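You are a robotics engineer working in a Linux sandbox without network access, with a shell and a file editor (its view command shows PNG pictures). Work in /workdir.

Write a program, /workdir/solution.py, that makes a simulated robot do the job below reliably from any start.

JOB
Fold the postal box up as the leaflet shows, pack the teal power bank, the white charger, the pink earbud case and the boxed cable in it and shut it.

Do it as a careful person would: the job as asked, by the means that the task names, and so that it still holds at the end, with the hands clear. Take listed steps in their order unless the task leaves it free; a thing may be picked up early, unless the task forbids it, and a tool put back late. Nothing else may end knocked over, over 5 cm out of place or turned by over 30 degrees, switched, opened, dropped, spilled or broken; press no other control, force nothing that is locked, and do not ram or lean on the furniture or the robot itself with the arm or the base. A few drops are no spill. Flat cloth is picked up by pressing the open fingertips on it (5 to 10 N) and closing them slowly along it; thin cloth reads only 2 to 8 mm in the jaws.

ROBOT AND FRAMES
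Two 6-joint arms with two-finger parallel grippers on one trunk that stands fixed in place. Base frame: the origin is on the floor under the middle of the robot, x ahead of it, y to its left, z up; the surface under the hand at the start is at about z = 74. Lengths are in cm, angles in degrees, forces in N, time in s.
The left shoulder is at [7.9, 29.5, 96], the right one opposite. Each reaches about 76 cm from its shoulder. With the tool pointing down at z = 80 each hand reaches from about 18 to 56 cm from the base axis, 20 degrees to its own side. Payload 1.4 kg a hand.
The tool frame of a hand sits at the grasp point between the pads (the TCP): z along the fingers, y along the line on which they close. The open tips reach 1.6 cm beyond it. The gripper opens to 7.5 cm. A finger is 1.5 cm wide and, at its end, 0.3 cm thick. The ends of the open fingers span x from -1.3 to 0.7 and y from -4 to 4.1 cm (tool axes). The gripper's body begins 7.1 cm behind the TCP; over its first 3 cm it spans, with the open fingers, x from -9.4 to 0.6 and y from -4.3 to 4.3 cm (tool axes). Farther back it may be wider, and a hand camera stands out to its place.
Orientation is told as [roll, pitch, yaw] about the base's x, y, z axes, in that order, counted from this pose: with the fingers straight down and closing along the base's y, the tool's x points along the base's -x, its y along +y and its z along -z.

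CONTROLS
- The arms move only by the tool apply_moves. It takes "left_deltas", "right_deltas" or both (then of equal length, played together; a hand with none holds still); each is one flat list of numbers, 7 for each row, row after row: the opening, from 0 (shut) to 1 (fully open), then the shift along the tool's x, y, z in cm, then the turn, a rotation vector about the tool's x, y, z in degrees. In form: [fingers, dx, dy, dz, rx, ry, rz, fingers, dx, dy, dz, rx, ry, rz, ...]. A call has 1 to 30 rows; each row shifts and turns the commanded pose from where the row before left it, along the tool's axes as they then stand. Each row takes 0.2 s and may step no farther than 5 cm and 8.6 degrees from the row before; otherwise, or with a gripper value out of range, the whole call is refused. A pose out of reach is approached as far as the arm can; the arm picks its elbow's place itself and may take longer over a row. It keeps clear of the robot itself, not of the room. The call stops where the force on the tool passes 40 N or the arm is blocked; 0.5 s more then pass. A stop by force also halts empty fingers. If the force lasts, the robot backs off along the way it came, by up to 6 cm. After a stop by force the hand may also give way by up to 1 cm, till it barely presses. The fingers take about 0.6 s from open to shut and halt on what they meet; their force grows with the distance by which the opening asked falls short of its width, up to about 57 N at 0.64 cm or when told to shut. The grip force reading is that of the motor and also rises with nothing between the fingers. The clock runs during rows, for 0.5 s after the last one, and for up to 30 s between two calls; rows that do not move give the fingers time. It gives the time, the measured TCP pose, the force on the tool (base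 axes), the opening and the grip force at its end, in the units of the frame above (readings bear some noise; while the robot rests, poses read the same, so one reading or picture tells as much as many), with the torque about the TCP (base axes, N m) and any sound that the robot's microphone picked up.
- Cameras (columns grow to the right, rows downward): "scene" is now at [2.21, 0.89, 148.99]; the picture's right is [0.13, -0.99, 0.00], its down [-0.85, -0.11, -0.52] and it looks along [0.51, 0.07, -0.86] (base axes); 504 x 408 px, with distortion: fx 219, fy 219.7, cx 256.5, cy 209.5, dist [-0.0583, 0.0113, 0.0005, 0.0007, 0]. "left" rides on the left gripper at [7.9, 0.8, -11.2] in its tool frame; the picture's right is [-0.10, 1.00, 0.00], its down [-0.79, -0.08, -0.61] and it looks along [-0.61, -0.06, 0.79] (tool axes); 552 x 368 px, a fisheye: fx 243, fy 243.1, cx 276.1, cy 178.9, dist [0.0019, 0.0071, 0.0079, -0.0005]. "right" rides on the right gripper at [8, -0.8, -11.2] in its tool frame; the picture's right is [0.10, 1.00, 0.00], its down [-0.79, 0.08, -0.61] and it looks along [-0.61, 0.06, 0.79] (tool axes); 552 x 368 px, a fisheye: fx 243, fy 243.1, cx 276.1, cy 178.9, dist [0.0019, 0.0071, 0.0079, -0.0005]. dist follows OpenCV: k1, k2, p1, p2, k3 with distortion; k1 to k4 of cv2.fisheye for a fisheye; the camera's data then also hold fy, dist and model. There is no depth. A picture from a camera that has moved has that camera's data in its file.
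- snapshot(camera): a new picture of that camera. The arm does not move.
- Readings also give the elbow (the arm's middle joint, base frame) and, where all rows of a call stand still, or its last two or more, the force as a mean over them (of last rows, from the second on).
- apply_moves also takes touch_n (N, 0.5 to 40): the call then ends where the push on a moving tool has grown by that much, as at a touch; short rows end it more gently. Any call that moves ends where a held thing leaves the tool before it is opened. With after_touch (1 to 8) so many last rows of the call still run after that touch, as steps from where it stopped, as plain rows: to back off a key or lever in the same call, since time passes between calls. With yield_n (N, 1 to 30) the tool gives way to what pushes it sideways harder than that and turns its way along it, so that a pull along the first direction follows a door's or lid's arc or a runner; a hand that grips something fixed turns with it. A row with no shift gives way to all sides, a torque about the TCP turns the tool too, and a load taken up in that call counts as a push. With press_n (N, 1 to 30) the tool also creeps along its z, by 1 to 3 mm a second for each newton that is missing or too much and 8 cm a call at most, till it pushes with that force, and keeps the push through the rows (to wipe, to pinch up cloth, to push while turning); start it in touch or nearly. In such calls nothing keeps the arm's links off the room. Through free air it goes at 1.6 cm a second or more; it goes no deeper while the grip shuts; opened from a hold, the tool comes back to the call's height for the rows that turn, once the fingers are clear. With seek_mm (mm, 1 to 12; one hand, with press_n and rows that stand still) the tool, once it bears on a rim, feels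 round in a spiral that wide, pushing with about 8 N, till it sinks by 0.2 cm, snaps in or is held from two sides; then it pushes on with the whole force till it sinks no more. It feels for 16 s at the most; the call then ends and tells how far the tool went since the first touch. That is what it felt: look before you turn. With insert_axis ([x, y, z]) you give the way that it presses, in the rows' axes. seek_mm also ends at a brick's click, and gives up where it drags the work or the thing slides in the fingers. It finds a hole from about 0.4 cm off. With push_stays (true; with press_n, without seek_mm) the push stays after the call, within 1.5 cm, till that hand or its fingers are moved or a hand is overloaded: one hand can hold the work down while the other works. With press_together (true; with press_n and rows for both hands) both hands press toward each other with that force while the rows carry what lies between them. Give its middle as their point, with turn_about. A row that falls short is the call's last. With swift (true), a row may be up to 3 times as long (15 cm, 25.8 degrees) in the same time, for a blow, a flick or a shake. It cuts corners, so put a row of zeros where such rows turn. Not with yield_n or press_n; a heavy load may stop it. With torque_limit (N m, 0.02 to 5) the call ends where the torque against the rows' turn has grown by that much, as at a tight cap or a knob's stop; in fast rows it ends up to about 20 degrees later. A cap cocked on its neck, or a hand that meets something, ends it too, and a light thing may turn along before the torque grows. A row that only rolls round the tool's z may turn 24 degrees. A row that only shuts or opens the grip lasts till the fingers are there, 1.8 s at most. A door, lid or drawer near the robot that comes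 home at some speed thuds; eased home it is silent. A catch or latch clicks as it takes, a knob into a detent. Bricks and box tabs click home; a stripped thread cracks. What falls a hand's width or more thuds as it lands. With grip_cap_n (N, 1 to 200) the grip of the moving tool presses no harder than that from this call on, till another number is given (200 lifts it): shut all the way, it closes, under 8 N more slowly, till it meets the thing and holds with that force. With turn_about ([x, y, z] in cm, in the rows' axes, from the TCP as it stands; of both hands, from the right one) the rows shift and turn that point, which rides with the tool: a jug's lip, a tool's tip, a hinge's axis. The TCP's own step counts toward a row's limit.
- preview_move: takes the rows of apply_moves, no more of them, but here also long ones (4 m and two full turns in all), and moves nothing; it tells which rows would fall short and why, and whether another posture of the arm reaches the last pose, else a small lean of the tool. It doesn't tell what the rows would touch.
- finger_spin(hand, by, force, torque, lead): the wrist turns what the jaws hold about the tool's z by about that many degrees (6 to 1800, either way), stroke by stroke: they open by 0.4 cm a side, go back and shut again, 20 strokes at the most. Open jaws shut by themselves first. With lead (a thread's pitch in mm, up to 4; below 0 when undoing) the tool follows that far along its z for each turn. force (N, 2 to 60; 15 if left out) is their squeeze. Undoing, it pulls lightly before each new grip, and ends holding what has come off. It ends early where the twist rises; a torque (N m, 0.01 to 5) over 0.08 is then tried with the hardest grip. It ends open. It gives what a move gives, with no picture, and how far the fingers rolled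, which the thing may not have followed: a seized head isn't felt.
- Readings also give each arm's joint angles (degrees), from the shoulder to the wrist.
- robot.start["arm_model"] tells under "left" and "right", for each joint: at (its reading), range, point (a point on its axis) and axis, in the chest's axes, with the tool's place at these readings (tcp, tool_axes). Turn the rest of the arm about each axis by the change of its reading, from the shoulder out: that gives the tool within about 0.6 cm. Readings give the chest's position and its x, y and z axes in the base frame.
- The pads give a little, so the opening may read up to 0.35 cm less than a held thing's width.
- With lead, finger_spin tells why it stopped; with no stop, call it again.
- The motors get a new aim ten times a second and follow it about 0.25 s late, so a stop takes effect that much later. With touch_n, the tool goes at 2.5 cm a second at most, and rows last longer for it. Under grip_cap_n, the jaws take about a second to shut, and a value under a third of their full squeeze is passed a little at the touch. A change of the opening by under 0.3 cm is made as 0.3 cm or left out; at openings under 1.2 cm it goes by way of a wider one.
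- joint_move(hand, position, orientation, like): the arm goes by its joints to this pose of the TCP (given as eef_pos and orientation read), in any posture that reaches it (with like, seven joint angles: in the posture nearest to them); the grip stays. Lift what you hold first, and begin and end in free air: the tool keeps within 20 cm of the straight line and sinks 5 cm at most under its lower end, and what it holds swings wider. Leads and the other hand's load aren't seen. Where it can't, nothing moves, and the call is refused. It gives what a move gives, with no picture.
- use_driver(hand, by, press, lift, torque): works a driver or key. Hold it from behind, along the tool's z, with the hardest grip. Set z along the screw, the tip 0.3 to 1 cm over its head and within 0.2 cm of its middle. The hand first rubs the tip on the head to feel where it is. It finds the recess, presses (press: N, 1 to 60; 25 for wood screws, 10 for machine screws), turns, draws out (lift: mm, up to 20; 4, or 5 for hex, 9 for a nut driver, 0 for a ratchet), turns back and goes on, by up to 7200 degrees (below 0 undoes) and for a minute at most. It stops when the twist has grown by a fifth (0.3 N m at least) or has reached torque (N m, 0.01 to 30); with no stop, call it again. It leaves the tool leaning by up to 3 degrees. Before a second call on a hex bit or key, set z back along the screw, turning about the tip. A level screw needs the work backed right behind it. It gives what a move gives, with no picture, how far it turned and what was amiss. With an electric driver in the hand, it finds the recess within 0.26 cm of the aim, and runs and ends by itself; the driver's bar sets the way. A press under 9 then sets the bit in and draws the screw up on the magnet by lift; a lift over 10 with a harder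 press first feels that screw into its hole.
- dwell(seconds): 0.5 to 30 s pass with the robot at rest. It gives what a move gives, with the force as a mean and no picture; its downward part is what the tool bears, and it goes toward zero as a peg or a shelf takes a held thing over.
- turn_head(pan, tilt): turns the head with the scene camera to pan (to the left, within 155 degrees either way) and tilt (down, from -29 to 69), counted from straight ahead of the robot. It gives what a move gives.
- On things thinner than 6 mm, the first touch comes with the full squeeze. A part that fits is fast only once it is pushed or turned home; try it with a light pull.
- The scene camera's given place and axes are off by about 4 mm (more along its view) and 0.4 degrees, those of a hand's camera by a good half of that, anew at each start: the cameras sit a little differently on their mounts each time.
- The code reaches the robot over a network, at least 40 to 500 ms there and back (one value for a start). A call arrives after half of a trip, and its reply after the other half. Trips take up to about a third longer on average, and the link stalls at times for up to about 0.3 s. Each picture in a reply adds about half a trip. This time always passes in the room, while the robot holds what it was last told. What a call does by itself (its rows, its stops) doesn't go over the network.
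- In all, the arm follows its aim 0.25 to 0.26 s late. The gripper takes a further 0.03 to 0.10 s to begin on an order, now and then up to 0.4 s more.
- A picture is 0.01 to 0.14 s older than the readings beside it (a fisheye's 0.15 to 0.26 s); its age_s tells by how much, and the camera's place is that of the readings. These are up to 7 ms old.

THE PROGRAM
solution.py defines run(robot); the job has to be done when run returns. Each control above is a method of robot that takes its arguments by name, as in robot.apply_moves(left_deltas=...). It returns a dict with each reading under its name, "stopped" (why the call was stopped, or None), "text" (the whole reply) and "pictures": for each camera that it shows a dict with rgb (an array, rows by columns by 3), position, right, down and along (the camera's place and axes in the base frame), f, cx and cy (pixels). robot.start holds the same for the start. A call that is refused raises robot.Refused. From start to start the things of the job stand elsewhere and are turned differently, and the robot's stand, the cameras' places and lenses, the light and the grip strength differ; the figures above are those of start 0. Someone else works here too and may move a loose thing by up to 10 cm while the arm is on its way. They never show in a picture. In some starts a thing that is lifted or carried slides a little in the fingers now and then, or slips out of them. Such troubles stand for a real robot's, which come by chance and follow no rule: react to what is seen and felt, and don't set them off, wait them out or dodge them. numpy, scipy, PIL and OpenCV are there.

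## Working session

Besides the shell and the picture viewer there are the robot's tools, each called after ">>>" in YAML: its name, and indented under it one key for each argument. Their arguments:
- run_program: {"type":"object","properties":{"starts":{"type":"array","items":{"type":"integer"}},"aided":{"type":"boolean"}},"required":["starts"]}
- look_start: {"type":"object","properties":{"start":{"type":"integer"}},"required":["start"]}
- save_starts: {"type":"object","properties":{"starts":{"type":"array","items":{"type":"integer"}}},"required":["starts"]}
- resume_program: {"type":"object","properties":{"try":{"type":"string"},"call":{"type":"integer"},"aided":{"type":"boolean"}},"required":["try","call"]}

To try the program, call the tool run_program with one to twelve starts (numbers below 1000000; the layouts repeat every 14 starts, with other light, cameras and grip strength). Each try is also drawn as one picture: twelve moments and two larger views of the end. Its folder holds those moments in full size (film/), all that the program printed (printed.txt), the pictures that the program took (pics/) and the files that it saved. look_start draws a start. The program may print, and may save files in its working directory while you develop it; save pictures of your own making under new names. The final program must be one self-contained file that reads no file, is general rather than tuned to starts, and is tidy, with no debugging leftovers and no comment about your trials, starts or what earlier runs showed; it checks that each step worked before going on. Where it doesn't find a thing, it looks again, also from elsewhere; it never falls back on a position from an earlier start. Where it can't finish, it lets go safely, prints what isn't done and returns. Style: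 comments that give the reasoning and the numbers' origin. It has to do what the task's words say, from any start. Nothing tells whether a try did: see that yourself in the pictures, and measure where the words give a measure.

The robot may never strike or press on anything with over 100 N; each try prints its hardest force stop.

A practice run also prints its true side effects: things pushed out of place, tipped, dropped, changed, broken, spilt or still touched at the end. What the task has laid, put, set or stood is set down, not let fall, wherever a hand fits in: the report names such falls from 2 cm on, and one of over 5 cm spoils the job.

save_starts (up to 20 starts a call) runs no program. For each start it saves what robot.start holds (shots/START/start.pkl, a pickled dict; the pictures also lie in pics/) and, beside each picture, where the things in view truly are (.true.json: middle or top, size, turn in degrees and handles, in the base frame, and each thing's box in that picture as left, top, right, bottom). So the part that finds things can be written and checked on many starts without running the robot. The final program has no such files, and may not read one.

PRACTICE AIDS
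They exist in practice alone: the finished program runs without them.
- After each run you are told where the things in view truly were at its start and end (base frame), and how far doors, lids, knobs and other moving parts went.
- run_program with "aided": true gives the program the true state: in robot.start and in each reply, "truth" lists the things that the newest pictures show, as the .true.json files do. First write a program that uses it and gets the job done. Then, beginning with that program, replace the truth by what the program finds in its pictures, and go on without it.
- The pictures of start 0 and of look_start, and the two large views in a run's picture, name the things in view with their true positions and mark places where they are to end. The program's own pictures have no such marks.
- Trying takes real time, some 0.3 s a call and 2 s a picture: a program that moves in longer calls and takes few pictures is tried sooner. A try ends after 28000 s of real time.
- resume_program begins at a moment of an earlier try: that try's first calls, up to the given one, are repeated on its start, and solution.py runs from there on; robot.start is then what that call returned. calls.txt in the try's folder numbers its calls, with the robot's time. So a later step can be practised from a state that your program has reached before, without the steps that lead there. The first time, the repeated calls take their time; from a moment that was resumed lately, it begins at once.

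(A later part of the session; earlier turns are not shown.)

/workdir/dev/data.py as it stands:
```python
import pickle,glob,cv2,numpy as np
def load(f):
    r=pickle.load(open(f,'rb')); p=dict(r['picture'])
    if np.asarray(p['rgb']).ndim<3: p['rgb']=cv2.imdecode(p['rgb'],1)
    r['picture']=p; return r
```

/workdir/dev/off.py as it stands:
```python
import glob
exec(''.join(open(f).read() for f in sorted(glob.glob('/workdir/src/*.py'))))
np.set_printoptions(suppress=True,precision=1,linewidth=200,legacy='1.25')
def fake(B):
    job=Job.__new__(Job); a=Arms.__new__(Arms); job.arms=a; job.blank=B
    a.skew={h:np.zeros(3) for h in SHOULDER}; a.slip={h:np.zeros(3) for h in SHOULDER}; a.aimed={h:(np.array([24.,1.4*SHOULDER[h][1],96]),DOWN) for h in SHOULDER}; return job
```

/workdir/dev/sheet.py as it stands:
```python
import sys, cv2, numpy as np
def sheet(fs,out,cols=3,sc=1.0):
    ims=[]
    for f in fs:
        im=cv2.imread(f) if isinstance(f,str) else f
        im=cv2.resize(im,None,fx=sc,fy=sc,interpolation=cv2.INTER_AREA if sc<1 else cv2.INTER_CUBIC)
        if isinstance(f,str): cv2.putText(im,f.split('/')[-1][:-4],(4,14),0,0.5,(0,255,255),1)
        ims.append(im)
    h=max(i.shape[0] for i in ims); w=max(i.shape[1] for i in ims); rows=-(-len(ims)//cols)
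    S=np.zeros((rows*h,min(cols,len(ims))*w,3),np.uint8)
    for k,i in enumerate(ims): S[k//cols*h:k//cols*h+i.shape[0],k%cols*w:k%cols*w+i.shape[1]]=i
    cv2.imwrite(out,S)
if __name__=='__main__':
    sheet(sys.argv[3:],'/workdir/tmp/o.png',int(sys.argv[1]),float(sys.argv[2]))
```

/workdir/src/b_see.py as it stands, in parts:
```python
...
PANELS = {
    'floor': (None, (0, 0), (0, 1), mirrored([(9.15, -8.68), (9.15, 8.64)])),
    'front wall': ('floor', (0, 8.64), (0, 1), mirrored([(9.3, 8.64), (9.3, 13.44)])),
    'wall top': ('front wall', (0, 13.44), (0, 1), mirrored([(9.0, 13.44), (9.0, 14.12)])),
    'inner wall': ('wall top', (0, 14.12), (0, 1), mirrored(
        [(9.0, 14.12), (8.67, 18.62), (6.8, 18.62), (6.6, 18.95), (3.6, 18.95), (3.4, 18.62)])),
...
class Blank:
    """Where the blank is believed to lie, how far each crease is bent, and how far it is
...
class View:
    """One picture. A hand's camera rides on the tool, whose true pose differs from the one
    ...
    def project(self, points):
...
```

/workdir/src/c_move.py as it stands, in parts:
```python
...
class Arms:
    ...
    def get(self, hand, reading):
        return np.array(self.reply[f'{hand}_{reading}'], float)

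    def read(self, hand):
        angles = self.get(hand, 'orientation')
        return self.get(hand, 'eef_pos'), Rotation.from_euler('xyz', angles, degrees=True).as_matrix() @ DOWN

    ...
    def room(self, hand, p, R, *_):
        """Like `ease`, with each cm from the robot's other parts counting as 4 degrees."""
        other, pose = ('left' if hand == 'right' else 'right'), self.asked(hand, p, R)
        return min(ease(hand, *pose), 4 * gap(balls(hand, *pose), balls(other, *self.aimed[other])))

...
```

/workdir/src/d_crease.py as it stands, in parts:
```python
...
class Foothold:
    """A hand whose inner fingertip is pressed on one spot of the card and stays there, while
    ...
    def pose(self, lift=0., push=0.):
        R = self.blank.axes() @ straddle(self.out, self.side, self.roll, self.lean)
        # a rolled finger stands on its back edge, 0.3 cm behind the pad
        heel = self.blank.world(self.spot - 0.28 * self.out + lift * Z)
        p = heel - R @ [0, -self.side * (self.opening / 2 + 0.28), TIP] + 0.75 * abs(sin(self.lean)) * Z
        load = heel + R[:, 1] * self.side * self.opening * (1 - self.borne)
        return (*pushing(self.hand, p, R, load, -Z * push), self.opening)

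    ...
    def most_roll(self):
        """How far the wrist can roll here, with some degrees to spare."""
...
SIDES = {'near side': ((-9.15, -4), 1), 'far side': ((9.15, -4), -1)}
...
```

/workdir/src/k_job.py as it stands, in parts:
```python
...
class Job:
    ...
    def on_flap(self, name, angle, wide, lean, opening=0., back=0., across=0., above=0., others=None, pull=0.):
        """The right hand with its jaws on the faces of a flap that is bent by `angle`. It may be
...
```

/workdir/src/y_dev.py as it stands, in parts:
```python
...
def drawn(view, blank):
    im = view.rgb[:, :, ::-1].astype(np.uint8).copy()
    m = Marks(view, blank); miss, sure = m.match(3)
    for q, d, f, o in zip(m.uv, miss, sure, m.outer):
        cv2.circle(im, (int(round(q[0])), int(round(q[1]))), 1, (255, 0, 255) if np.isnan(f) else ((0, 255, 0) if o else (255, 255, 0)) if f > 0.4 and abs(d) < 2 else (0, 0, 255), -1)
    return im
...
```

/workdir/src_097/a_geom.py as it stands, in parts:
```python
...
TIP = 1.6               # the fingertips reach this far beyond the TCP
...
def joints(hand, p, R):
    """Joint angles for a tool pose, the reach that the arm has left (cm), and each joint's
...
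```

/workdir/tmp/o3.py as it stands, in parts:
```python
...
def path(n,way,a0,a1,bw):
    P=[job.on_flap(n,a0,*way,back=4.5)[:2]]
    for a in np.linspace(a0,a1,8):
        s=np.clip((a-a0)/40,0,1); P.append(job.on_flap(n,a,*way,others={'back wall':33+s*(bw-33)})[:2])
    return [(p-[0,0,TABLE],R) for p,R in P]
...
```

```bash
cd /workdir; sed -n '30p;34p;40,52p' runs/102_start6/detail.txt | cut -c1-700; sed -n '282,300p' runs/102_start6/calls.txt | cut -c1-220; ls runs/102_start6/film
```

```text
drag z0.1 [-2.4  1.1  0. ]
  v21 r c261 0.83 at 49.1,-16.0,-0 err[0.1 0.6 0.5] [-0.3  3.1  0.9] [-0.1 -0.1 -0.2] near side 29/31
near side from 28.1 d2.7 z0.1 r-2: S-3 w7.5 r-2: S2 w7.0 r-2: S2 w7.0 r-2: S9 w6.8 r1: S2 w6.7~33; r4: S2 w6.3 N19~37; r6: S2 w6.0~40; r9: S2 w5.8~44; r11: S-1 w5.3 N19~46; r14: S2 w5.1~48; r16: S1 w4.8 N18~50; r19: S2 w4.5 N18~51; r21: S1 w4.1 N18~52; r25: S1 w4.1 N18~56; r28: S2 w4.1 N18~59; r32: S1 w4.1 N17~62; r35: S-7 w4.0 N14 peak 28
   STOP travel<hover<inspect stopped in row 2 (right hand): the arm was blocked; the commanded pose is now the measured one
   STOP travel<hover<inspect stopped in row 2 (right hand): the arm was blocked; the commanded pose is now the measured one
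  v24 r c301 0.81 at 61.8,-14.4,-11 err[-3.9  0.1  1.2] [ 1.6 -8.6  0.7] [-0.1 -0.1 -0.3] near side 97/53
== far side call 301
   STOP travel<hover<inspect right hand OOR: row 1 (row 1: joint 4 at its end ; short by 2.7 cm and 2.0 degrees)
  v25 r c306 0.86 at 66.5,-13.8,-12 err[1.5 0.9 0.1] [-0.   4.3  0.6] [-0.1 -0.1 -1.1]
   STOP land<drag<crease right hand OOR: row 1 (row 1: the arm can't take that pose from this posture; short by 0.9 cm and 3.0 degrees)
   STOP land<drag<crease right hand OOR: row 3 (row 3: the arm can't take that pose from this posture; short by 0.4 cm and 1.0 degrees)
   STOP bear<land<drag right hand OOR: row 1 (row 1: the arm can't take that pose from this posture; short by 2.5 cm and 6.0 degrees)
SETBACK the hand was stopped 310
   STOP shift<let_go<run right hand OOR: row 1 (row 1: the arm can't take that pose from this posture; short by 0.8 cm and 0.0 degrees)
drag r0: S0 w3.0 N0
282 372.6 s apply_moves
283 373.6 s apply_moves
284 375.2 s apply_moves
285 376.2 s apply_moves
286 377.2 s apply_moves
287 378.8 s apply_moves
288 379.9 s apply_moves
289 381.4 s apply_moves
290 382.9 s apply_moves
291 384.5 s apply_moves
292 385.5 s apply_moves
293 386.6 s apply_moves
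294 387.6 s apply_moves
295 389.0 s apply_moves
296 391.1 s apply_moves
297 393.1 s apply_moves
298 394.3 s joint_move
299 395.9 s apply_moves
300 397.2 s dwell
00_0s.png
01_17s.png
02_40s.png
03_61s.png
04_84s.png
05_108s.png
06_143s.png
07_180s.png
08_224s.png
09_280s.png
10_346s.png
11_413s.png
```

```bash
cd /workdir; cat > tmp/t1.py <<'E'
exec(open('/workdir/dev/off.py').read())
for x in (39,41,43,46.5):
  for yaw in (0,-20,20):
    B=Blank(x,-15,yaw); job=fake(B); name='near side'
    out,(crease,side)=np.array([*PANELS[name][2],0.]),SIDES[name]
    foot=Foothold(job.arms,'right',B,[*crease,0]-out*2.5,out,side,5,0)
    m=foot.most_roll(); s=''
    for foot.roll in (20,28,35,42,m):
        q,spare,_=joints('right',*foot.pose(0,24)[:2]); s+=f' | r{foot.roll} bend {q[2]-13.75:.0f} j4 {q[3]:.0f}'
    print(x,yaw,m,s)
for x in (39,41):
    B=Blank(x,-15,0); job=fake(B); name='far side'
    out,(crease,side)=np.array([*PANELS[name][2],0.]),SIDES[name]
    foot=Foothold(job.arms,'right',B,[*crease,0]-out*2.5,out,side,5,0)
    m=foot.most_roll(); s=''
    for foot.roll in (-3,20,28,35,42,m):
        q,spare,_=joints('right',*foot.pose(0,24)[:2]); s+=f' | r{foot.roll} bend {q[2]-13.75:.0f} j4 {q[3]:.0f}'
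    print(x,m,s)
E
python tmp/t1.py
```

```text
39 0 44  | r20 bend 97 j4 47 | r28 bend 87 j4 56 | r35 bend 79 j4 64 | r42 bend 69 j4 72 | r44 bend 67 j4 75
39 -20 50  | r20 bend 96 j4 43 | r28 bend 89 j4 51 | r35 bend 82 j4 58 | r42 bend 74 j4 66 | r50 bend 64 j4 75
39 20 42  | r20 bend 97 j4 49 | r28 bend 87 j4 58 | r35 bend 78 j4 67 | r42 bend 68 j4 75 | r42 bend 68 j4 75
41 0 42  | r20 bend 91 j4 50 | r28 bend 81 j4 59 | r35 bend 72 j4 68 | r42 bend 62 j4 76 | r42 bend 62 j4 76
41 -20 46  | r20 bend 91 j4 46 | r28 bend 83 j4 54 | r35 bend 75 j4 62 | r42 bend 66 j4 70 | r46 bend 61 j4 75
41 20 40  | r20 bend 92 j4 51 | r28 bend 81 j4 61 | r35 bend 71 j4 70 | r42 bend 60 j4 79 | r40 bend 63 j4 77
43 0 38  | r20 bend 86 j4 53 | r28 bend 75 j4 63 | r35 bend 64 j4 72 | r42 bend 53 j4 81 | r38 bend 60 j4 76
43 -20 44  | r20 bend 85 j4 49 | r28 bend 76 j4 58 | r35 bend 68 j4 66 | r42 bend 58 j4 74 | r44 bend 55 j4 77
43 20 36  | r20 bend 86 j4 54 | r28 bend 75 j4 65 | r35 bend 64 j4 74 | r42 bend 51 j4 84 | r36 bend 62 j4 75
46.5 0 34  | r20 bend 74 j4 58 | r28 bend 62 j4 69 | r35 bend 49 j4 80 | r42 bend 33 j4 92 | r34 bend 51 j4 78
46.5 -20 38  | r20 bend 74 j4 55 | r28 bend 63 j4 64 | r35 bend 53 j4 74 | r42 bend 40 j4 84 | r38 bend 48 j4 78
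46.5 20 32  | r20 bend 75 j4 60 | r28 bend 62 j4 71 | r35 bend 48 j4 82 | r42 bend 31 j4 95 | r32 bend 54 j4 77
39 56  | r-3 bend 62 j4 50 | r20 bend 96 j4 16 | r28 bend 106 j4 4 | r35 bend 113 j4 -8 | r42 bend 119 j4 -20 | r56 bend 128 j4 -47
41 56  | r-3 bend 54 j4 54 | r20 bend 91 j4 18 | r28 bend 100 j4 6 | r35 bend 108 j4 -6 | r42 bend 114 j4 -18 | r56 bend 124 j4 -45
```

```bash
cd /workdir; for s in 4 7 11; do awk '/== far wing/{c++} c>=1' runs/102_start$s/detail.txt | head -12 | cut -c1-250; done; awk '/== far wing/{c++} c>=1' runs/100_start9/detail.txt | head -12 | cut -c1-250
```

```text
== far wing call 520
far wing 0 to 178 (1, 10) 4
  v49 r c525 0.86 at 39.0,-5.2,-47 t17 err[ 0.1 -0.1 -0.5] [1.5 1.2 0.8] [ 0.1 -0.   0.1]
  v50 r c536 0.79 at 39.1,-4.8,-46 t18 err[-0.1  0.2  0.1] [-0.3  2.3  0.3] [ 0.1 -0.1  0. ] far wing 89/86
== near wing call 536
near wing 0 to 178 (1, 18) 4
  v51 r c539 0.79 at 38.7,-4.8,-46 t19 err[-0.4  0.2  0.1] [-2.9  1.7  0.1] [ 0.1 -0.1 -0.1]
  v52 r c549 0.75 at 39.1,-4.7,-46 t17 err[0.2 0.3 0. ] [-0.5  1.6  0.3] [ 0.1 -0.1  0.1] back wall 42/37 lid 1/7 near wing 110/0
== tuck call 549
tuck 0 to 100 (1, 50) 4
  v53 r c554 0.79 at 38.4,-8.1,-1 t-0 err[-0.5  0.3 -0.2] [2.4 0.9 0.2] [ 0.1 -0.   0. ] near wing 110/0
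  v54 r c564 0.69 at 38.5,-8.6,-2 t1 err[-0.1 -0.3 -0.9] [-0.   1.7  0.7] [ 0.1  0.  -0.2] tuck 53/52 near wing 110/0
== far wing call 691
far wing 0 to 178 (1, 10) 3
  v63 r c696 0.83 at 39.3,-4.9,-47 t19 err[-0.3 -0.1 -0.6] [ 1.2 -2.4 -0.2] [-0.1  0.2  0.1]
  v64 r c707 0.78 at 39.6,-5.0,-46 t17 err[-0.1 -0.3 -0.4] [ 3.1 -0.6 -0.2] [-0.2  0.2  0.1] far wing 90/88
== near wing call 707
near wing 0 to 178 (1, 10) 4
  v65 r c710 0.74 at 40.2,-5.4,-46 t18 err[ 0.5 -0.8  0.3] [ 1.7  1.2 -0.6] [-0.2  0.2  0. ]
  v66 r c721 0.74 at 39.9,-4.9,-46 t17 err[ 0.3 -0.3 -0.1] [ 2.5 -1.6 -0.4] [-0.2  0.2  0.2] lid -0/6 near wing 120/0
== tuck call 721
tuck 0 to 100 (1, 70) 4
  v67 r c726 0.77 at 38.9,-7.7,-1 t-0 err[-0.   0.6  0.3] [-0.1 -3.  -0.7] [-0.1  0.1  0.1] lid 1/6
  v68 r c736 0.72 at 39.0,-8.1,-1 t-0 err[ 0.2  0.1 -0.9] [ 2.  -2.5 -0.4] [-0.1  0.2  0.1] lid 0/6 tuck 55/52 near wing 119/0
== far wing call 1041
far wing 0 to 178 (1, 10) 2
  v94 r c1046 0.80 at 39.2,-9.0,-46 t19 err[ 0.1 -0.4  0.3] [-0.2 -0.4 -4.2] [-0.1 -0.1  0.1]
  v95 r c1056 0.76 at 39.4,-9.4,-46 t18 err[ 0.2 -0.8 -0.9] [ 1.9 -0.5 -4. ] [-0.1 -0.   0.2] tuck 0/-6 far wing 99/87
== near wing call 1056
near wing 0 to 178 (1, 10) 4
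  v96 r c1059 0.71 at 39.9,-9.6,-46 t19 err[ 0.7 -1.  -1.3] [ 1.8  0.5 -3.9] [-0.2  0.   0.1] tuck 0/-6
  v97 r c1070 0.70 at 39.2,-9.1,-46 t19 err[ 0.1 -0.5 -1.3] [ 2.1 -0.4 -4.2] [-0.1 -0.1  0.1] tuck 0/-6 near wing 117/1
== tuck call 1070
tuck 0 to 100 (1, 50) 4
  v98 r c1075 0.84 at 39.5,-7.1,-1 t-1 err[ 0.7 -0.1 -0.6] [ 0.5 -0.4 -3. ] [-0.1 -0.1  0.3] near back ear 82/88 near wing 117/1
  v99 r c1084 0.75 at 39.5,-7.2,-1 t-0 err[ 0.6 -0.3 -0.8] [ 3.1 -2.3 -3.2] [-0.1 -0.1  0.3] tuck 53/51 near wing 117/1
```

```bash
cd /workdir; python dev/sheet.py 2 1.3 runs/102_start4/v049.jpg runs/102_start4/v050.jpg runs/102_start4/v051.jpg runs/102_start4/v052.jpg; sed -n 536,549p runs/102_start4/calls.txt | tr '\n' ';'; grep -l "near wing 0 to" runs/*/detail.txt
```

```text
536 904.1 s snapshot;537 909.4 s apply_moves;538 910.8 s dwell;539 911.3 s snapshot;540 913.3 s apply_moves;541 914.7 s apply_moves;542 916.7 s apply_moves;543 923.0 s apply_moves;544 926.1 s apply_moves;545 927.6 s apply_moves;546 929.5 s apply_moves;547 931.1 s apply_moves;548 932.5 s dwell;549 933.0 s snapshot;runs/091_start9/detail.txt
runs/093_start9/detail.txt
runs/094_start9/detail.txt
runs/095_start9/detail.txt
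runs/102_start11/detail.txt
runs/102_start4/detail.txt
runs/102_start7/detail.txt
```

View /workdir/tmp/o.png

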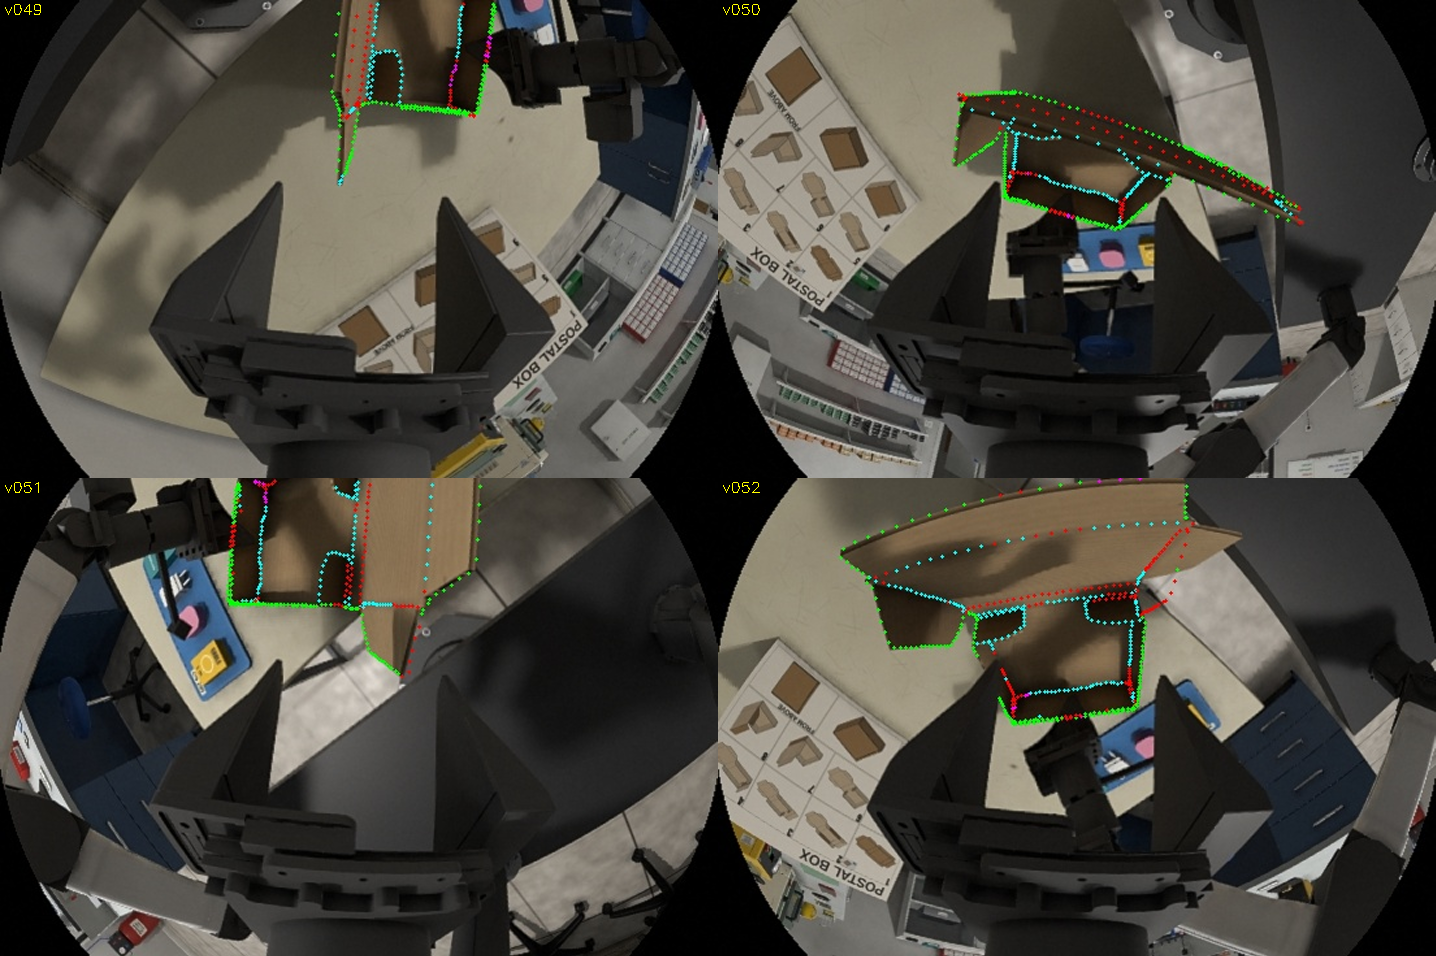

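```bash
cd /workdir; for r in 091 093 094 095; do grep -A6 "near wing 0 to" runs/${r}_start9/detail.txt | head -8| cut -c1-200; echo; done; diff <(sed -n '/def on_flap/,/def hem/p' src_097/k_job.py) <(sed -n '/def on_flap/,/def hem/p' src/k_job.py); grep -n "wing'\] =" src_097/*.py; grep -n "178" src_097/*.py; ls runs/102_start4/pics | sed -n '95,125p' | tr '\n' ' '
```

```text
near wing 0 to 115 (-1, 40) 5
  v11 r 0.28 at 39.9,-11.4,1 err[0.2 0.1 1.3] [2.  0.5 0.5] [ 0.  -0.3  0.1] near wing 0/0
   STOP settle<twist<fold_in right hand OOR: row 2 (row 2: the arm would meet the robot's body; short by 1.4 cm and 4.0 degrees)
   STOP twist<fold_in<fold_lid right hand OOR: row 1 (row 1: the arm would meet the robot's body; short by 1.4 cm and 4.0 degrees)
   STOP twist<fold_in<fold_lid right hand OOR: row 1 (row 1: the arm would meet the robot's body; short by 2.5 cm and 8.0 degrees)
   STOP twist<fold_in<fold_lid right hand OOR: row 1 (row 1: the arm would meet the robot's body; short by 2.5 cm and 7.0 degrees)
  peak 0,25,66 [ 1. -2. -1.] 0.0

near wing 0 to 115 (-1, 30) 4
  v1 r 0.56 at 37.7,-10.6,13 err[-0.3 -0.3 -0.1] [1.  1.2 0.6] [ 0.1 -0.3  0.4] near wing 0/0
  peak 113,35,20 [-2.  0. -2.] 0.2
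hem near wing (-1, 30) 15
  v3 r 0.45 at 37.8,-10.7,13 err[-0.3 -0.5  0.1] [1.6 1.2 0.5] [ 0.1 -0.3  0.3] near wing 60/60
   [3.4 2.9] 60,35,12 [-0. -1.  0.] 2.8
   [-1.2  2.9] 80,36,10 [-3.  1.  0.] 2.8

near wing 0 to 115 (-1, 30) 5
  peak 112,4,36 [-1.  2. -2.] 0.2
   STOP carry<fold_lid<run left hand OOR: row 19 (row 19: the arm can't take that pose from this posture; short by 0.6 cm and 3.0 degrees
== far wing call 695
far wing 0 to 142 (1, 35) 3
   STOP settle<twist<fold_in right hand OOR: row 1 (row 1: joint 4 at its end ; short by 0.6 cm and 0.0 degrees)
  peak 140,13,22 [1. 1. 3.] 0.2

near wing 0 to 168 (1, 18) 4
   STOP settle<twist<fold_in right hand OOR: row 1 (row 1: the arm would meet the robot's body; short by 0.7 cm and 1.0 degrees)
  peak 153,6,41 [-1.  2.  1.] 0.2
near wing 84 to 178 (1, 10) 4
  peak 156,4,40 [-2.  2. -1.] 0.4
== tuck call 766
tuck -5 to 100 (1, 50) 4

10,19c10
<     def clearance(self):
<         return 7. if self.blank.bent['back wall'] < 15 else 22.
< 
<     def peer(self, name):
<         """Look at a flap, and at the panel that carries it, from where the right hand is."""
<         cheat(self)  #D
<         self.look('right', {name: 0.1})
<         cheat(self)  #D
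< 
<     def twist(self, name, most, steady=None, hold=None):
---
>     def twist(self, name, most, steady=None):
21,23c12,15
<         `steady` names angles to which other creases are taken meanwhile; `hold` steadies the blank."""
<         def turned(angle, way):
<             share = np.clip((angle - start) / 40, 0, 1)
---
>         `steady` names angles to which other creases are taken meanwhile."""
>         def turned(angle, way, opening=0., back=0.):
>             # a leaning side wall is drawn upright as the jaws close, which is easier on the wrist
>             share = 1 if 'ear' in name else np.clip((angle - start) / 40, 0, 1)
26c18
<             return self.on_flap(name, angle, *way, others=others, pull=0.8 * share * ('wing' in name))
---
>             return self.on_flap(name, angle, *way, opening, back, others=others, pull=0.8 * share * ('wing' in name))
30c22
<             room = np.minimum.accumulate([self.arms.room('right', *self.on_flap(name, start, *way, back=4.5))]
---
>             room = np.minimum.accumulate([self.arms.room('right', *turned(start, way, back=4))]
40,44c32,36
<         self.arms.travel('right', *self.on_flap(name, start, *way, SPAN, 4.5), clear=self.clearance())
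<         self.peer(name)
<         foot, start, wide = hold and hold(), self.blank.bent[name], 3.5 if 'ear' in name else 5.5
<         lag = self.arms.settle('right', *self.on_flap(name, start, *way, wide, 3))
<         p, R, _ = self.on_flap(name, start, *way)
---
>         self.arms.travel('right', *turned(start, way, SPAN, 4), self.clearance())
>         self.look('right', {name: 3})
>         start, wide = self.blank.bent[name], 4.5 if 'ear' in name else 5.5
>         lag = self.arms.settle('right', *turned(start, way, wide, 3))
>         p, R, _ = turned(start, way)
48c40
<         if DEV.get('peaks'): cheat(self); log('  peak', tell(name, PANELS[name][0], 'back wall'), self.arms.get('right', 'ft_force').round(), self.arms.get('right', 'gripper_width'))  #D
---
>         if DEV.get('peaks'): peek(self); log('  peak', tell(name, PANELS[name][0], 'back wall'), self.arms.get('right', 'ft_force').round(), self.arms.get('right', 'gripper_width'))  #D
52,56c44,50
<         self.arms.shift('right', 0, 3.5, still=2)
<         self.arms.move({'right': [self.on_flap(name, rest, *way, 3.5, 4.5), self.on_flap(name, rest, *way, SPAN, 5)]}, step=2.5)
<         if foot:
<             foot.rise(7)
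<         self.peer(name)
---
>         self.arms.shift('right', 0, 4, still=2)
>         away = [self.on_flap(name, rest, *way, opening, 4, others=steady if 'ear' in name else None) for opening in (4, SPAN)]
>         self.arms.move({'right': away}, step=2.5)
>         if 'wing' in name:
>             # from where the hand is, the wing lines up with the box's side and can't be made out
>             self.arms.shift('right', self.blank.axes() @ X * -6 * PANELS[name][2][0], step=2.5)
>         self.look('right', {name: 20, **{other: 6 for other in steady or {}}})
src_097/d_crease.py:205:    PINCHES[_end + ' wing'] = ((_s * 11.5, -26.2), (0, 1), 3.96, [(1, 10), (1, 18), (1, 26), (1, 34)])
src_097/a_geom.py:80:    return min(np.min(q - [-148, -88, 14, -88, 2, -118]), np.min([173, 118, 175, 88, 178, 118] - q))
src_097/t_run.py:22:        self.fold_in('far wing', 86, 178)
src_097/t_run.py:23:        self.fold_in('near wing', 86, 178)
546_right.json 546_right.png 557_right.json 557_right.png 560_right.json 560_right.png 564_scene.json 564_scene.png 565_left.json 565_left.png 566_right.json 566_right.png 569_scene.json 569_scene.png 570_left.json 570_left.png 571_right.json 571_right.png 575_right.json 575_right.png 580_right.json 580_right.png 592_right.json 592_right.png 595_right.json 595_right.png 605_right.json 605_right.png 611_right.json 611_right.png 621_right.json 
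```

```bash
cd /workdir; cat > tmp/t2.py <<'E'
exec(open('/workdir/dev/off.py').read()); exec(open('/workdir/dev/data.py').read())
import sys; sys.path.insert(0,'dev'); from sheet import sheet
ims=[]
for f,name,way in (('102_start4/v051','near wing',(1,18)),('102_start7/v065','near wing',(1,10)),('102_start11/v096','near wing',(1,10)),('102_start4/v049','far wing',(1,10))):
    r=load(f'runs/{f}.pkl'); b=r['blank']; B=Blank(b['x'],b['y'],b['yaw'],b['bent'],b['tilt'])
    v=View(r['picture'],[],r['limbs'],r['tool'],r['opening'],r['skew'],r['slip'],r['mount'])
    job=fake(B); p,R,_=job.on_flap(name,0,*way)
    im=drawn(v,B)
    for back in (0,1,2,3,4):
      for x in (-1.3,0,0.7):
        q=v.project((p+R@[x,0,TIP-back])[None])[0]; cv2.circle(im,tuple(np.int32(q)),1,(255,255,255),-1)
    print(f,{k:round(b['bent'][k]) for k in ('back wall','lid','tuck')},{k:round(r['truth'].get(k,-99)) for k in ('back wall','lid','tuck')},p,R[:,2],R[:,0], 'hand at',r['tool'][0]+r['slip'])
    for a in (0,40,80,120,160,178):
        share=min(a/40,1); others={n: share*x+(1-share)*B.bent[n] for n,x in {'back wall':48,'lid':4}.items()}
        p,R,_=job.on_flap(name,a,*way,others=others,pull=.8*share); print('   ',a,p,joints('right',p,R)[0], round(job.arms.room('right',p,R)))
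    ims.append(im[40:260,150:400])
sheet(ims,'tmp/o.png',4,1.6)
E
python tmp/t2.py
```

```text
102_start4/v051 {'back wall': 40, 'lid': 4, 'tuck': 0} {'back wall': 38, 'lid': 7, 'tuck': -3} [18.2 -7.9 96.4] [ 0.5  0.1 -0.8] [ 0.6 -0.8  0.3] hand at [ 18.3  -6.7 101.2]
    0 [18.2 -7.9 96.4] [ 87.7  -7.1 123.8  56.3 121.8 -44. ] 29
    40 [21.8 -5.5 99. ] [ 69.3  11.   92.6  75.6 105.6 -22.6] 12
    80 [23.9 -6.1 99.3] [54.8 14.6 84.9 79.5 93.3  1.2] 8
    120 [25.1 -8.  99.2] [40.2  9.6 92.1 75.3 80.9 24.9] 13
    160 [ 25.  -10.1  98.7] [ 27.4  -2.8 110.4  64.9  70.1  51.8] 23
    178 [ 24.4 -10.9  98.3] [ 23.2 -10.6 120.3  59.4  66.6  66.2] 29
102_start7/v065 {'back wall': 39, 'lid': 2, 'tuck': 0} {'back wall': 37, 'lid': 6, 'tuck': -5} [19.5 -9.2 96.1] [ 0.5  0.2 -0.9] [ 0.6 -0.8  0.2] hand at [ 19.1  -7.6 101.4]
    0 [19.5 -9.2 96.1] [ 82.1 -18.6 132.5  47.8 116.  -53.8] 29
    40 [23.3 -6.5 98.9] [ 64.5   2.9 100.7  66.8 101.7 -29.4] 21
    80 [25.2 -7.1 99.2] [52.   6.8 93.7 70.1 93.  -2.2] 18
    120 [26.4 -8.8 99.1] [39.2  3.6 98.2 67.8 84.1 24.6] 20
    160 [ 26.3 -10.8  98.6] [ 28.2  -6.1 112.   61.3  76.6  53.9] 27
    178 [ 25.8 -11.6  98.3] [ 24.8 -12.4 119.7  57.8  74.2  68.8] 30
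102_start11/v096 {'back wall': 32, 'lid': 7, 'tuck': 0} {'back wall': 33, 'lid': 6, 'tuck': -6} [ 18.6 -13.6  95.7] [ 0.5  0.2 -0.8] [ 0.6 -0.8  0.1] hand at [ 18.8 -11.9 101.6]
    0 [ 18.6 -13.6  95.7] [ 83.8 -30.4 140.3  51.5 117.6 -51.7] 27
    40 [ 23.2 -10.3  99.1] [ 61.1  -4.  106.9  67.5 101.  -32.3] 20
    80 [ 25.1 -10.9  99.5] [47.4  1.  99.5 70.7 92.3 -6.2] 17
    120 [ 26.3 -12.6  99.4] [ 33.3  -0.8 102.1  69.5  83.3  19.3] 18
    160 [ 26.1 -14.6  98.9] [ 20.7  -9.  113.7  64.8  75.4  46.8] 23
    178 [ 25.6 -15.3  98.6] [ 16.2 -14.8 120.6  62.3  72.6  60.6] 26
102_start4/v049 {'back wall': 39, 'lid': 6, 'tuck': 0} {'back wall': 38, 'lid': 6, 'tuck': 1} [ 34.8 -25.4  96. ] [ 0.2  0.4 -0.9] [-0.7  0.7  0.2] hand at [ 34.8 -26.7 100.7]
    0 [ 34.8 -25.4  96. ] [-11.    3.1 112.3  56.8  62.2  35. ] 31
    40 [ 37.  -22.4  98.5] [ 4.8 13.2 89.7 70.8 75.2 10.7] 17
    80 [ 36.4 -20.4  98.9] [ 16.5  11.4  89.2  70.6  83.6 -16.8] 17
    120 [ 34.8 -19.1  98.7] [ 27.3   2.3 100.6  64.3  91.5 -45.4] 24
    160 [ 32.8 -19.2  98.2] [ 34.3 -12.1 118.5  55.3  96.6 -78.5] 33
    178 [ 32.  -19.7  97.8] [ 34.7 -19.7 126.7  51.5  96.9 -96.2] 22
```

View /workdir/tmp/o.png

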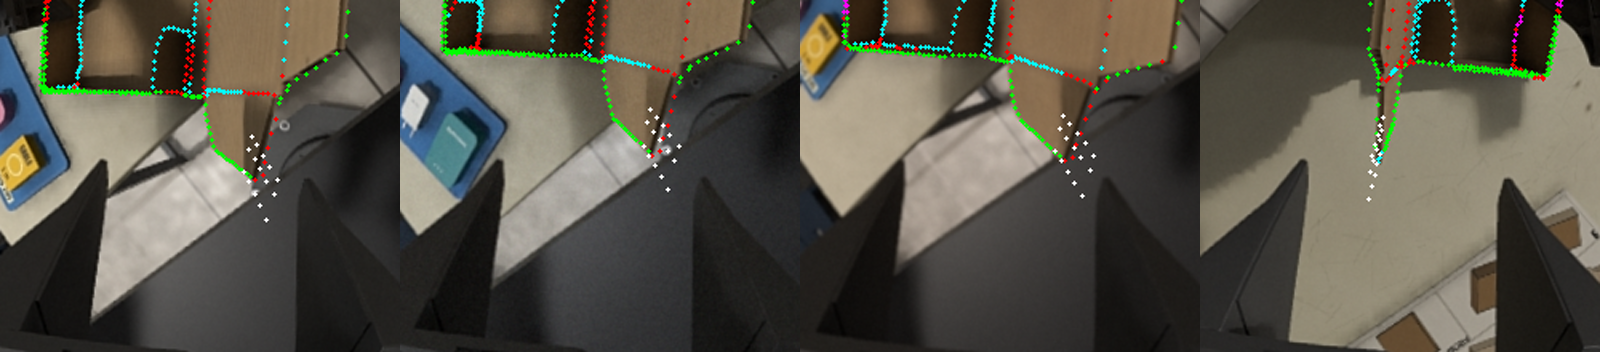

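```bash
cd /workdir; tail -n +18 runs/102_start11/printed.txt | cut -c1-400; awk '/== far back ear/{c++} c>=1' runs/102_start11/detail.txt | grep -v "^  *item" | head -50 | cut -c1-200
```

```text
[nbe@903] 51/51 87/88 
[back@941] STOP travel right hand OOR: row 11 STOP raise_back right hand OOR: row 4  -2,3/0,0? 
[back@961] STOP travel right hand OOR: row 11 STOP raise_back right hand OOR: row 3  -2,2/-0,0? 
[back@981] STOP travel right hand OOR: row 11 STOP raise_back right hand OOR: row 3  -3,3/0,0? Setback: the back wall does not stay up
STOP shift right hand OOR: row 2  
[back@1016] 37,5/36,6 
[fw@1041] 99/87 
[nw@1056] 117/1 
[tuck@1070] 53/51 
[stock@1087] boxe in 
[stock@1109] pink in 
[stock@1131] whit hook 
[stock@1144] whit in 
[stock@1166] teal hook 
[stock@1178] teal in 
[stock@1201] 
[shut@1204] STOP travel right hand OOR: row 11 ajar 9,118/87,85,92 ajar 9,119/88,85,92 ajar 9,119/88,84,92 Setback: the lid does not stay shut
END 1380 90,88,84,92,-4,87?
== far back ear call 867
  v73 l c871 0.93 at 42.2,-14.1,2 err[ 0.  -0.4 -0.4] [ 0.6  2.1 -0.9] [ 0.   0.1 -0.1]
far back ear 0 to 100 (-1, 20) 4
  v74 r c878 0.87 at 41.3,-11.5,-2 t-0 err[0.2 0.6 0.4] [ 0.9 -0.5 -3.8] [-0.1 -0.1  0.1]
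  v75 r c889 0.78 at 41.6,-12.0,-1 t0 err[ 0.2 -0.  -0.5] [ 1.9 -1.  -4. ] [-0.2 -0.1  0.2] far back ear 49/51
hem far back ear (1, 0) 48
  v76 r c892 0.84 at 41.0,-12.0,-1 t-0 err[-0.4  0.  -0.4] [ 0.8 -1.3 -4.1] [-0.1 -0.1  0.1] far back ear 43/51
  v77 r c903 0.84 at 41.2,-12.1,-2 t-0 err[-0.2 -0.2 -0.6] [ 0.8 -1.6 -4.1] [-0.1 -0.1  0.2] far back ear 88/90
== near back ear call 903
  v78 l c909 0.92 at 41.2,-12.5,-2 err[-0.1 -0.6 -0.8] [ 0.5  2.  -0.8] [ 0.   0.1 -0.1]
near back ear 0 to 100 (1, -20) 4
  v79 r c916 0.88 at 40.9,-11.6,-1 t-0 err[-0.2 -0.4 -0.5] [ 0.9 -3.  -4.2] [-0.1 -0.1  0. ]
  v80 r c927 0.80 at 41.2,-11.7,0 t-0 err[ 0.1 -0.4  0.2] [ 1.8 -2.5 -4.4] [-0.1 -0.   0.1] near back ear 51/51
hem near back ear (1, 10) 47
  v81 r c930 0.88 at 41.0,-11.3,-0 t-1 err[-0.1 -0.  -0.1] [-0.  -0.5 -4.4] [-0.1 -0.1  0.1]
  v82 r c941 0.85 at 41.3,-11.0,-0 t-0 err[-0.  -0.1 -0.2] [ 0.7 -1.2 -4.3] [-0.1 -0.1  0.1] near back ear 87/88
== back call 941
  v83 r c944 0.82 at 41.5,-11.0,0 t0 err[ 0.2 -0.1  0.4] [ 0.8 -2.2 -3.9] [-0.1 -0.1  0.1] back wall -1/0
   STOP travel<raise_back<fold_back right hand OOR: row 11 (row 11: joint 4 at its end ; short by 1.5 cm and 4.0 degrees)
   STOP raise_back<fold_back<run right hand OOR: row 4 (row 4: joint 4 at its end ; short by 1.3 cm and 2.0 degrees)
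under -2,-1,0 | 1?,0? | 88,89 [0. 0. 0.] [ 2. -1.  3.] [41.2, -10.7] 0 12
up 0,0?,0? | 1?,0? | 88,89 [ 2. -0. -0.] [-1.  2. -0.] [41.2, -10.8] 0 
  v84 r c961 0.87 at 41.4,-11.1,0 t0 err[ 0.2 -0.2  0.2] [ 0.3 -2.6 -3.8] [-0.1 -0.1  0.1] back wall -2/0
== back call 961
  v85 r c964 0.82 at 41.4,-11.0,0 t0 err[ 0.2 -0.1  0.1] [ 0.3 -2.7 -3.8] [-0.1 -0.1  0.1] back wall -1/-0
   STOP travel<raise_back<fold_back right hand OOR: row 11 (row 11: joint 4 at its end ; short by 0.8 cm and 2.0 degrees)
   STOP raise_back<fold_back<run right hand OOR: row 3 (row 3: joint 4 at its end ; short by 0.7 cm and 1.0 degrees)
under -1,-1,0 | 1?,0? | 88,89 [-1.  3.  1.] [ 1. -1.  1.] [41.2, -10.6] 0 11
up -0,0?,0? | 1?,0? | 88,89 [-0. -0.  0.] [-1.  0. -0.] [41.3, -10.9] 0 
  v86 r c981 0.88 at 41.5,-11.1,0 t0 err[ 0.2 -0.2  0.3] [ 0.3 -2.8 -3.8] [-0.1 -0.1  0.1] back wall -2/-0
== back call 981
  v87 r c984 0.83 at 41.5,-11.1,0 t1 err[ 0.2 -0.2  0.2] [ 0.5 -2.6 -3.7] [-0.1 -0.1  0.1] back wall -2/-0
   STOP travel<raise_back<fold_back right hand OOR: row 11 (row 11: joint 4 at its end ; short by 0.8 cm and 2.0 degrees)
   STOP raise_back<fold_back<run right hand OOR: row 3 (row 3: joint 4 at its end ; short by 0.6 cm and 1.0 degrees)
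under -1,-1,0 | 1?,0? | 88,89 [ 1. -1. -1.] [-0. -1.  1.] [41.3, -10.7] 0 11
up 0,0?,0? | 1?,0? | 88,89 [1. 0. 1.] [-1.  1.  0.] [41.2, -10.9] 0 
  v88 r c1001 0.88 at 41.4,-11.2,0 t0 err[ 0.2 -0.3  0.2] [ 0.3 -2.9 -3.8] [-0.1 -0.1  0.1] back wall -3/0 near back ear 82/88
SETBACK the back wall does not stay up 1001
   STOP shift<let_go<run right hand OOR: row 2 (row 2: joint 4 at its end ; short by 0.8 cm and 0.0 degrees)
  v89 s c1013 0.95 at 41.2,-10.9,0 err[-0.   0.1  0.2] near back ear 82/88
  v90 r c1016 0.82 at 41.6,-10.8,0 err[0.4 0.2 0.1] [ 1.8 -1.7 -3.4] [-0.2 -0.   0.2] near back ear 81/88
== back call 1016
  v91 l c1020 0.89 at 41.2,-11.3,-0 err[-0.  -0.3 -0. ] [ 0.4  2.  -0.5] [ 0.   0.1 -0. ] near back ear 82/88
  v92 r c1026 0.84 at 41.5,-10.6,0 t1 err[ 0.3 -0.   0.1] [ 0.6 -2.8 -3.9] [-0.1 -0.1  0.1] back wall -2/0
under -1,-1,0 | 1,0 | 88?,89? [ 1. -1. -1.] [ 1. -1.  2.] [41.2, -10.3] 0 12
up 91,21,2 | 1,0 | 88?,89? [ 2. -1. -0.] [-1.  2.  0.] [41.2, -10.3] 0 1
  v93 r c1041 0.79 at 41.4,-10.6,-0 t0 err[ 0.1 -0.3 -0. ] [ 0.5 -2.3 -3.9] [-0.1 -0.1  0.2] back wall 37/36 near back ear 82/88
== far wing call 1041
far wing 0 to 178 (1, 10) 2
  v94 r c1046 0.80 at 39.2,-9.0,-46 t19 err[ 0.1 -0.4  0.3] [-0.2 -0.4 -4.2] [-0.1 -0.1  0.1]
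```

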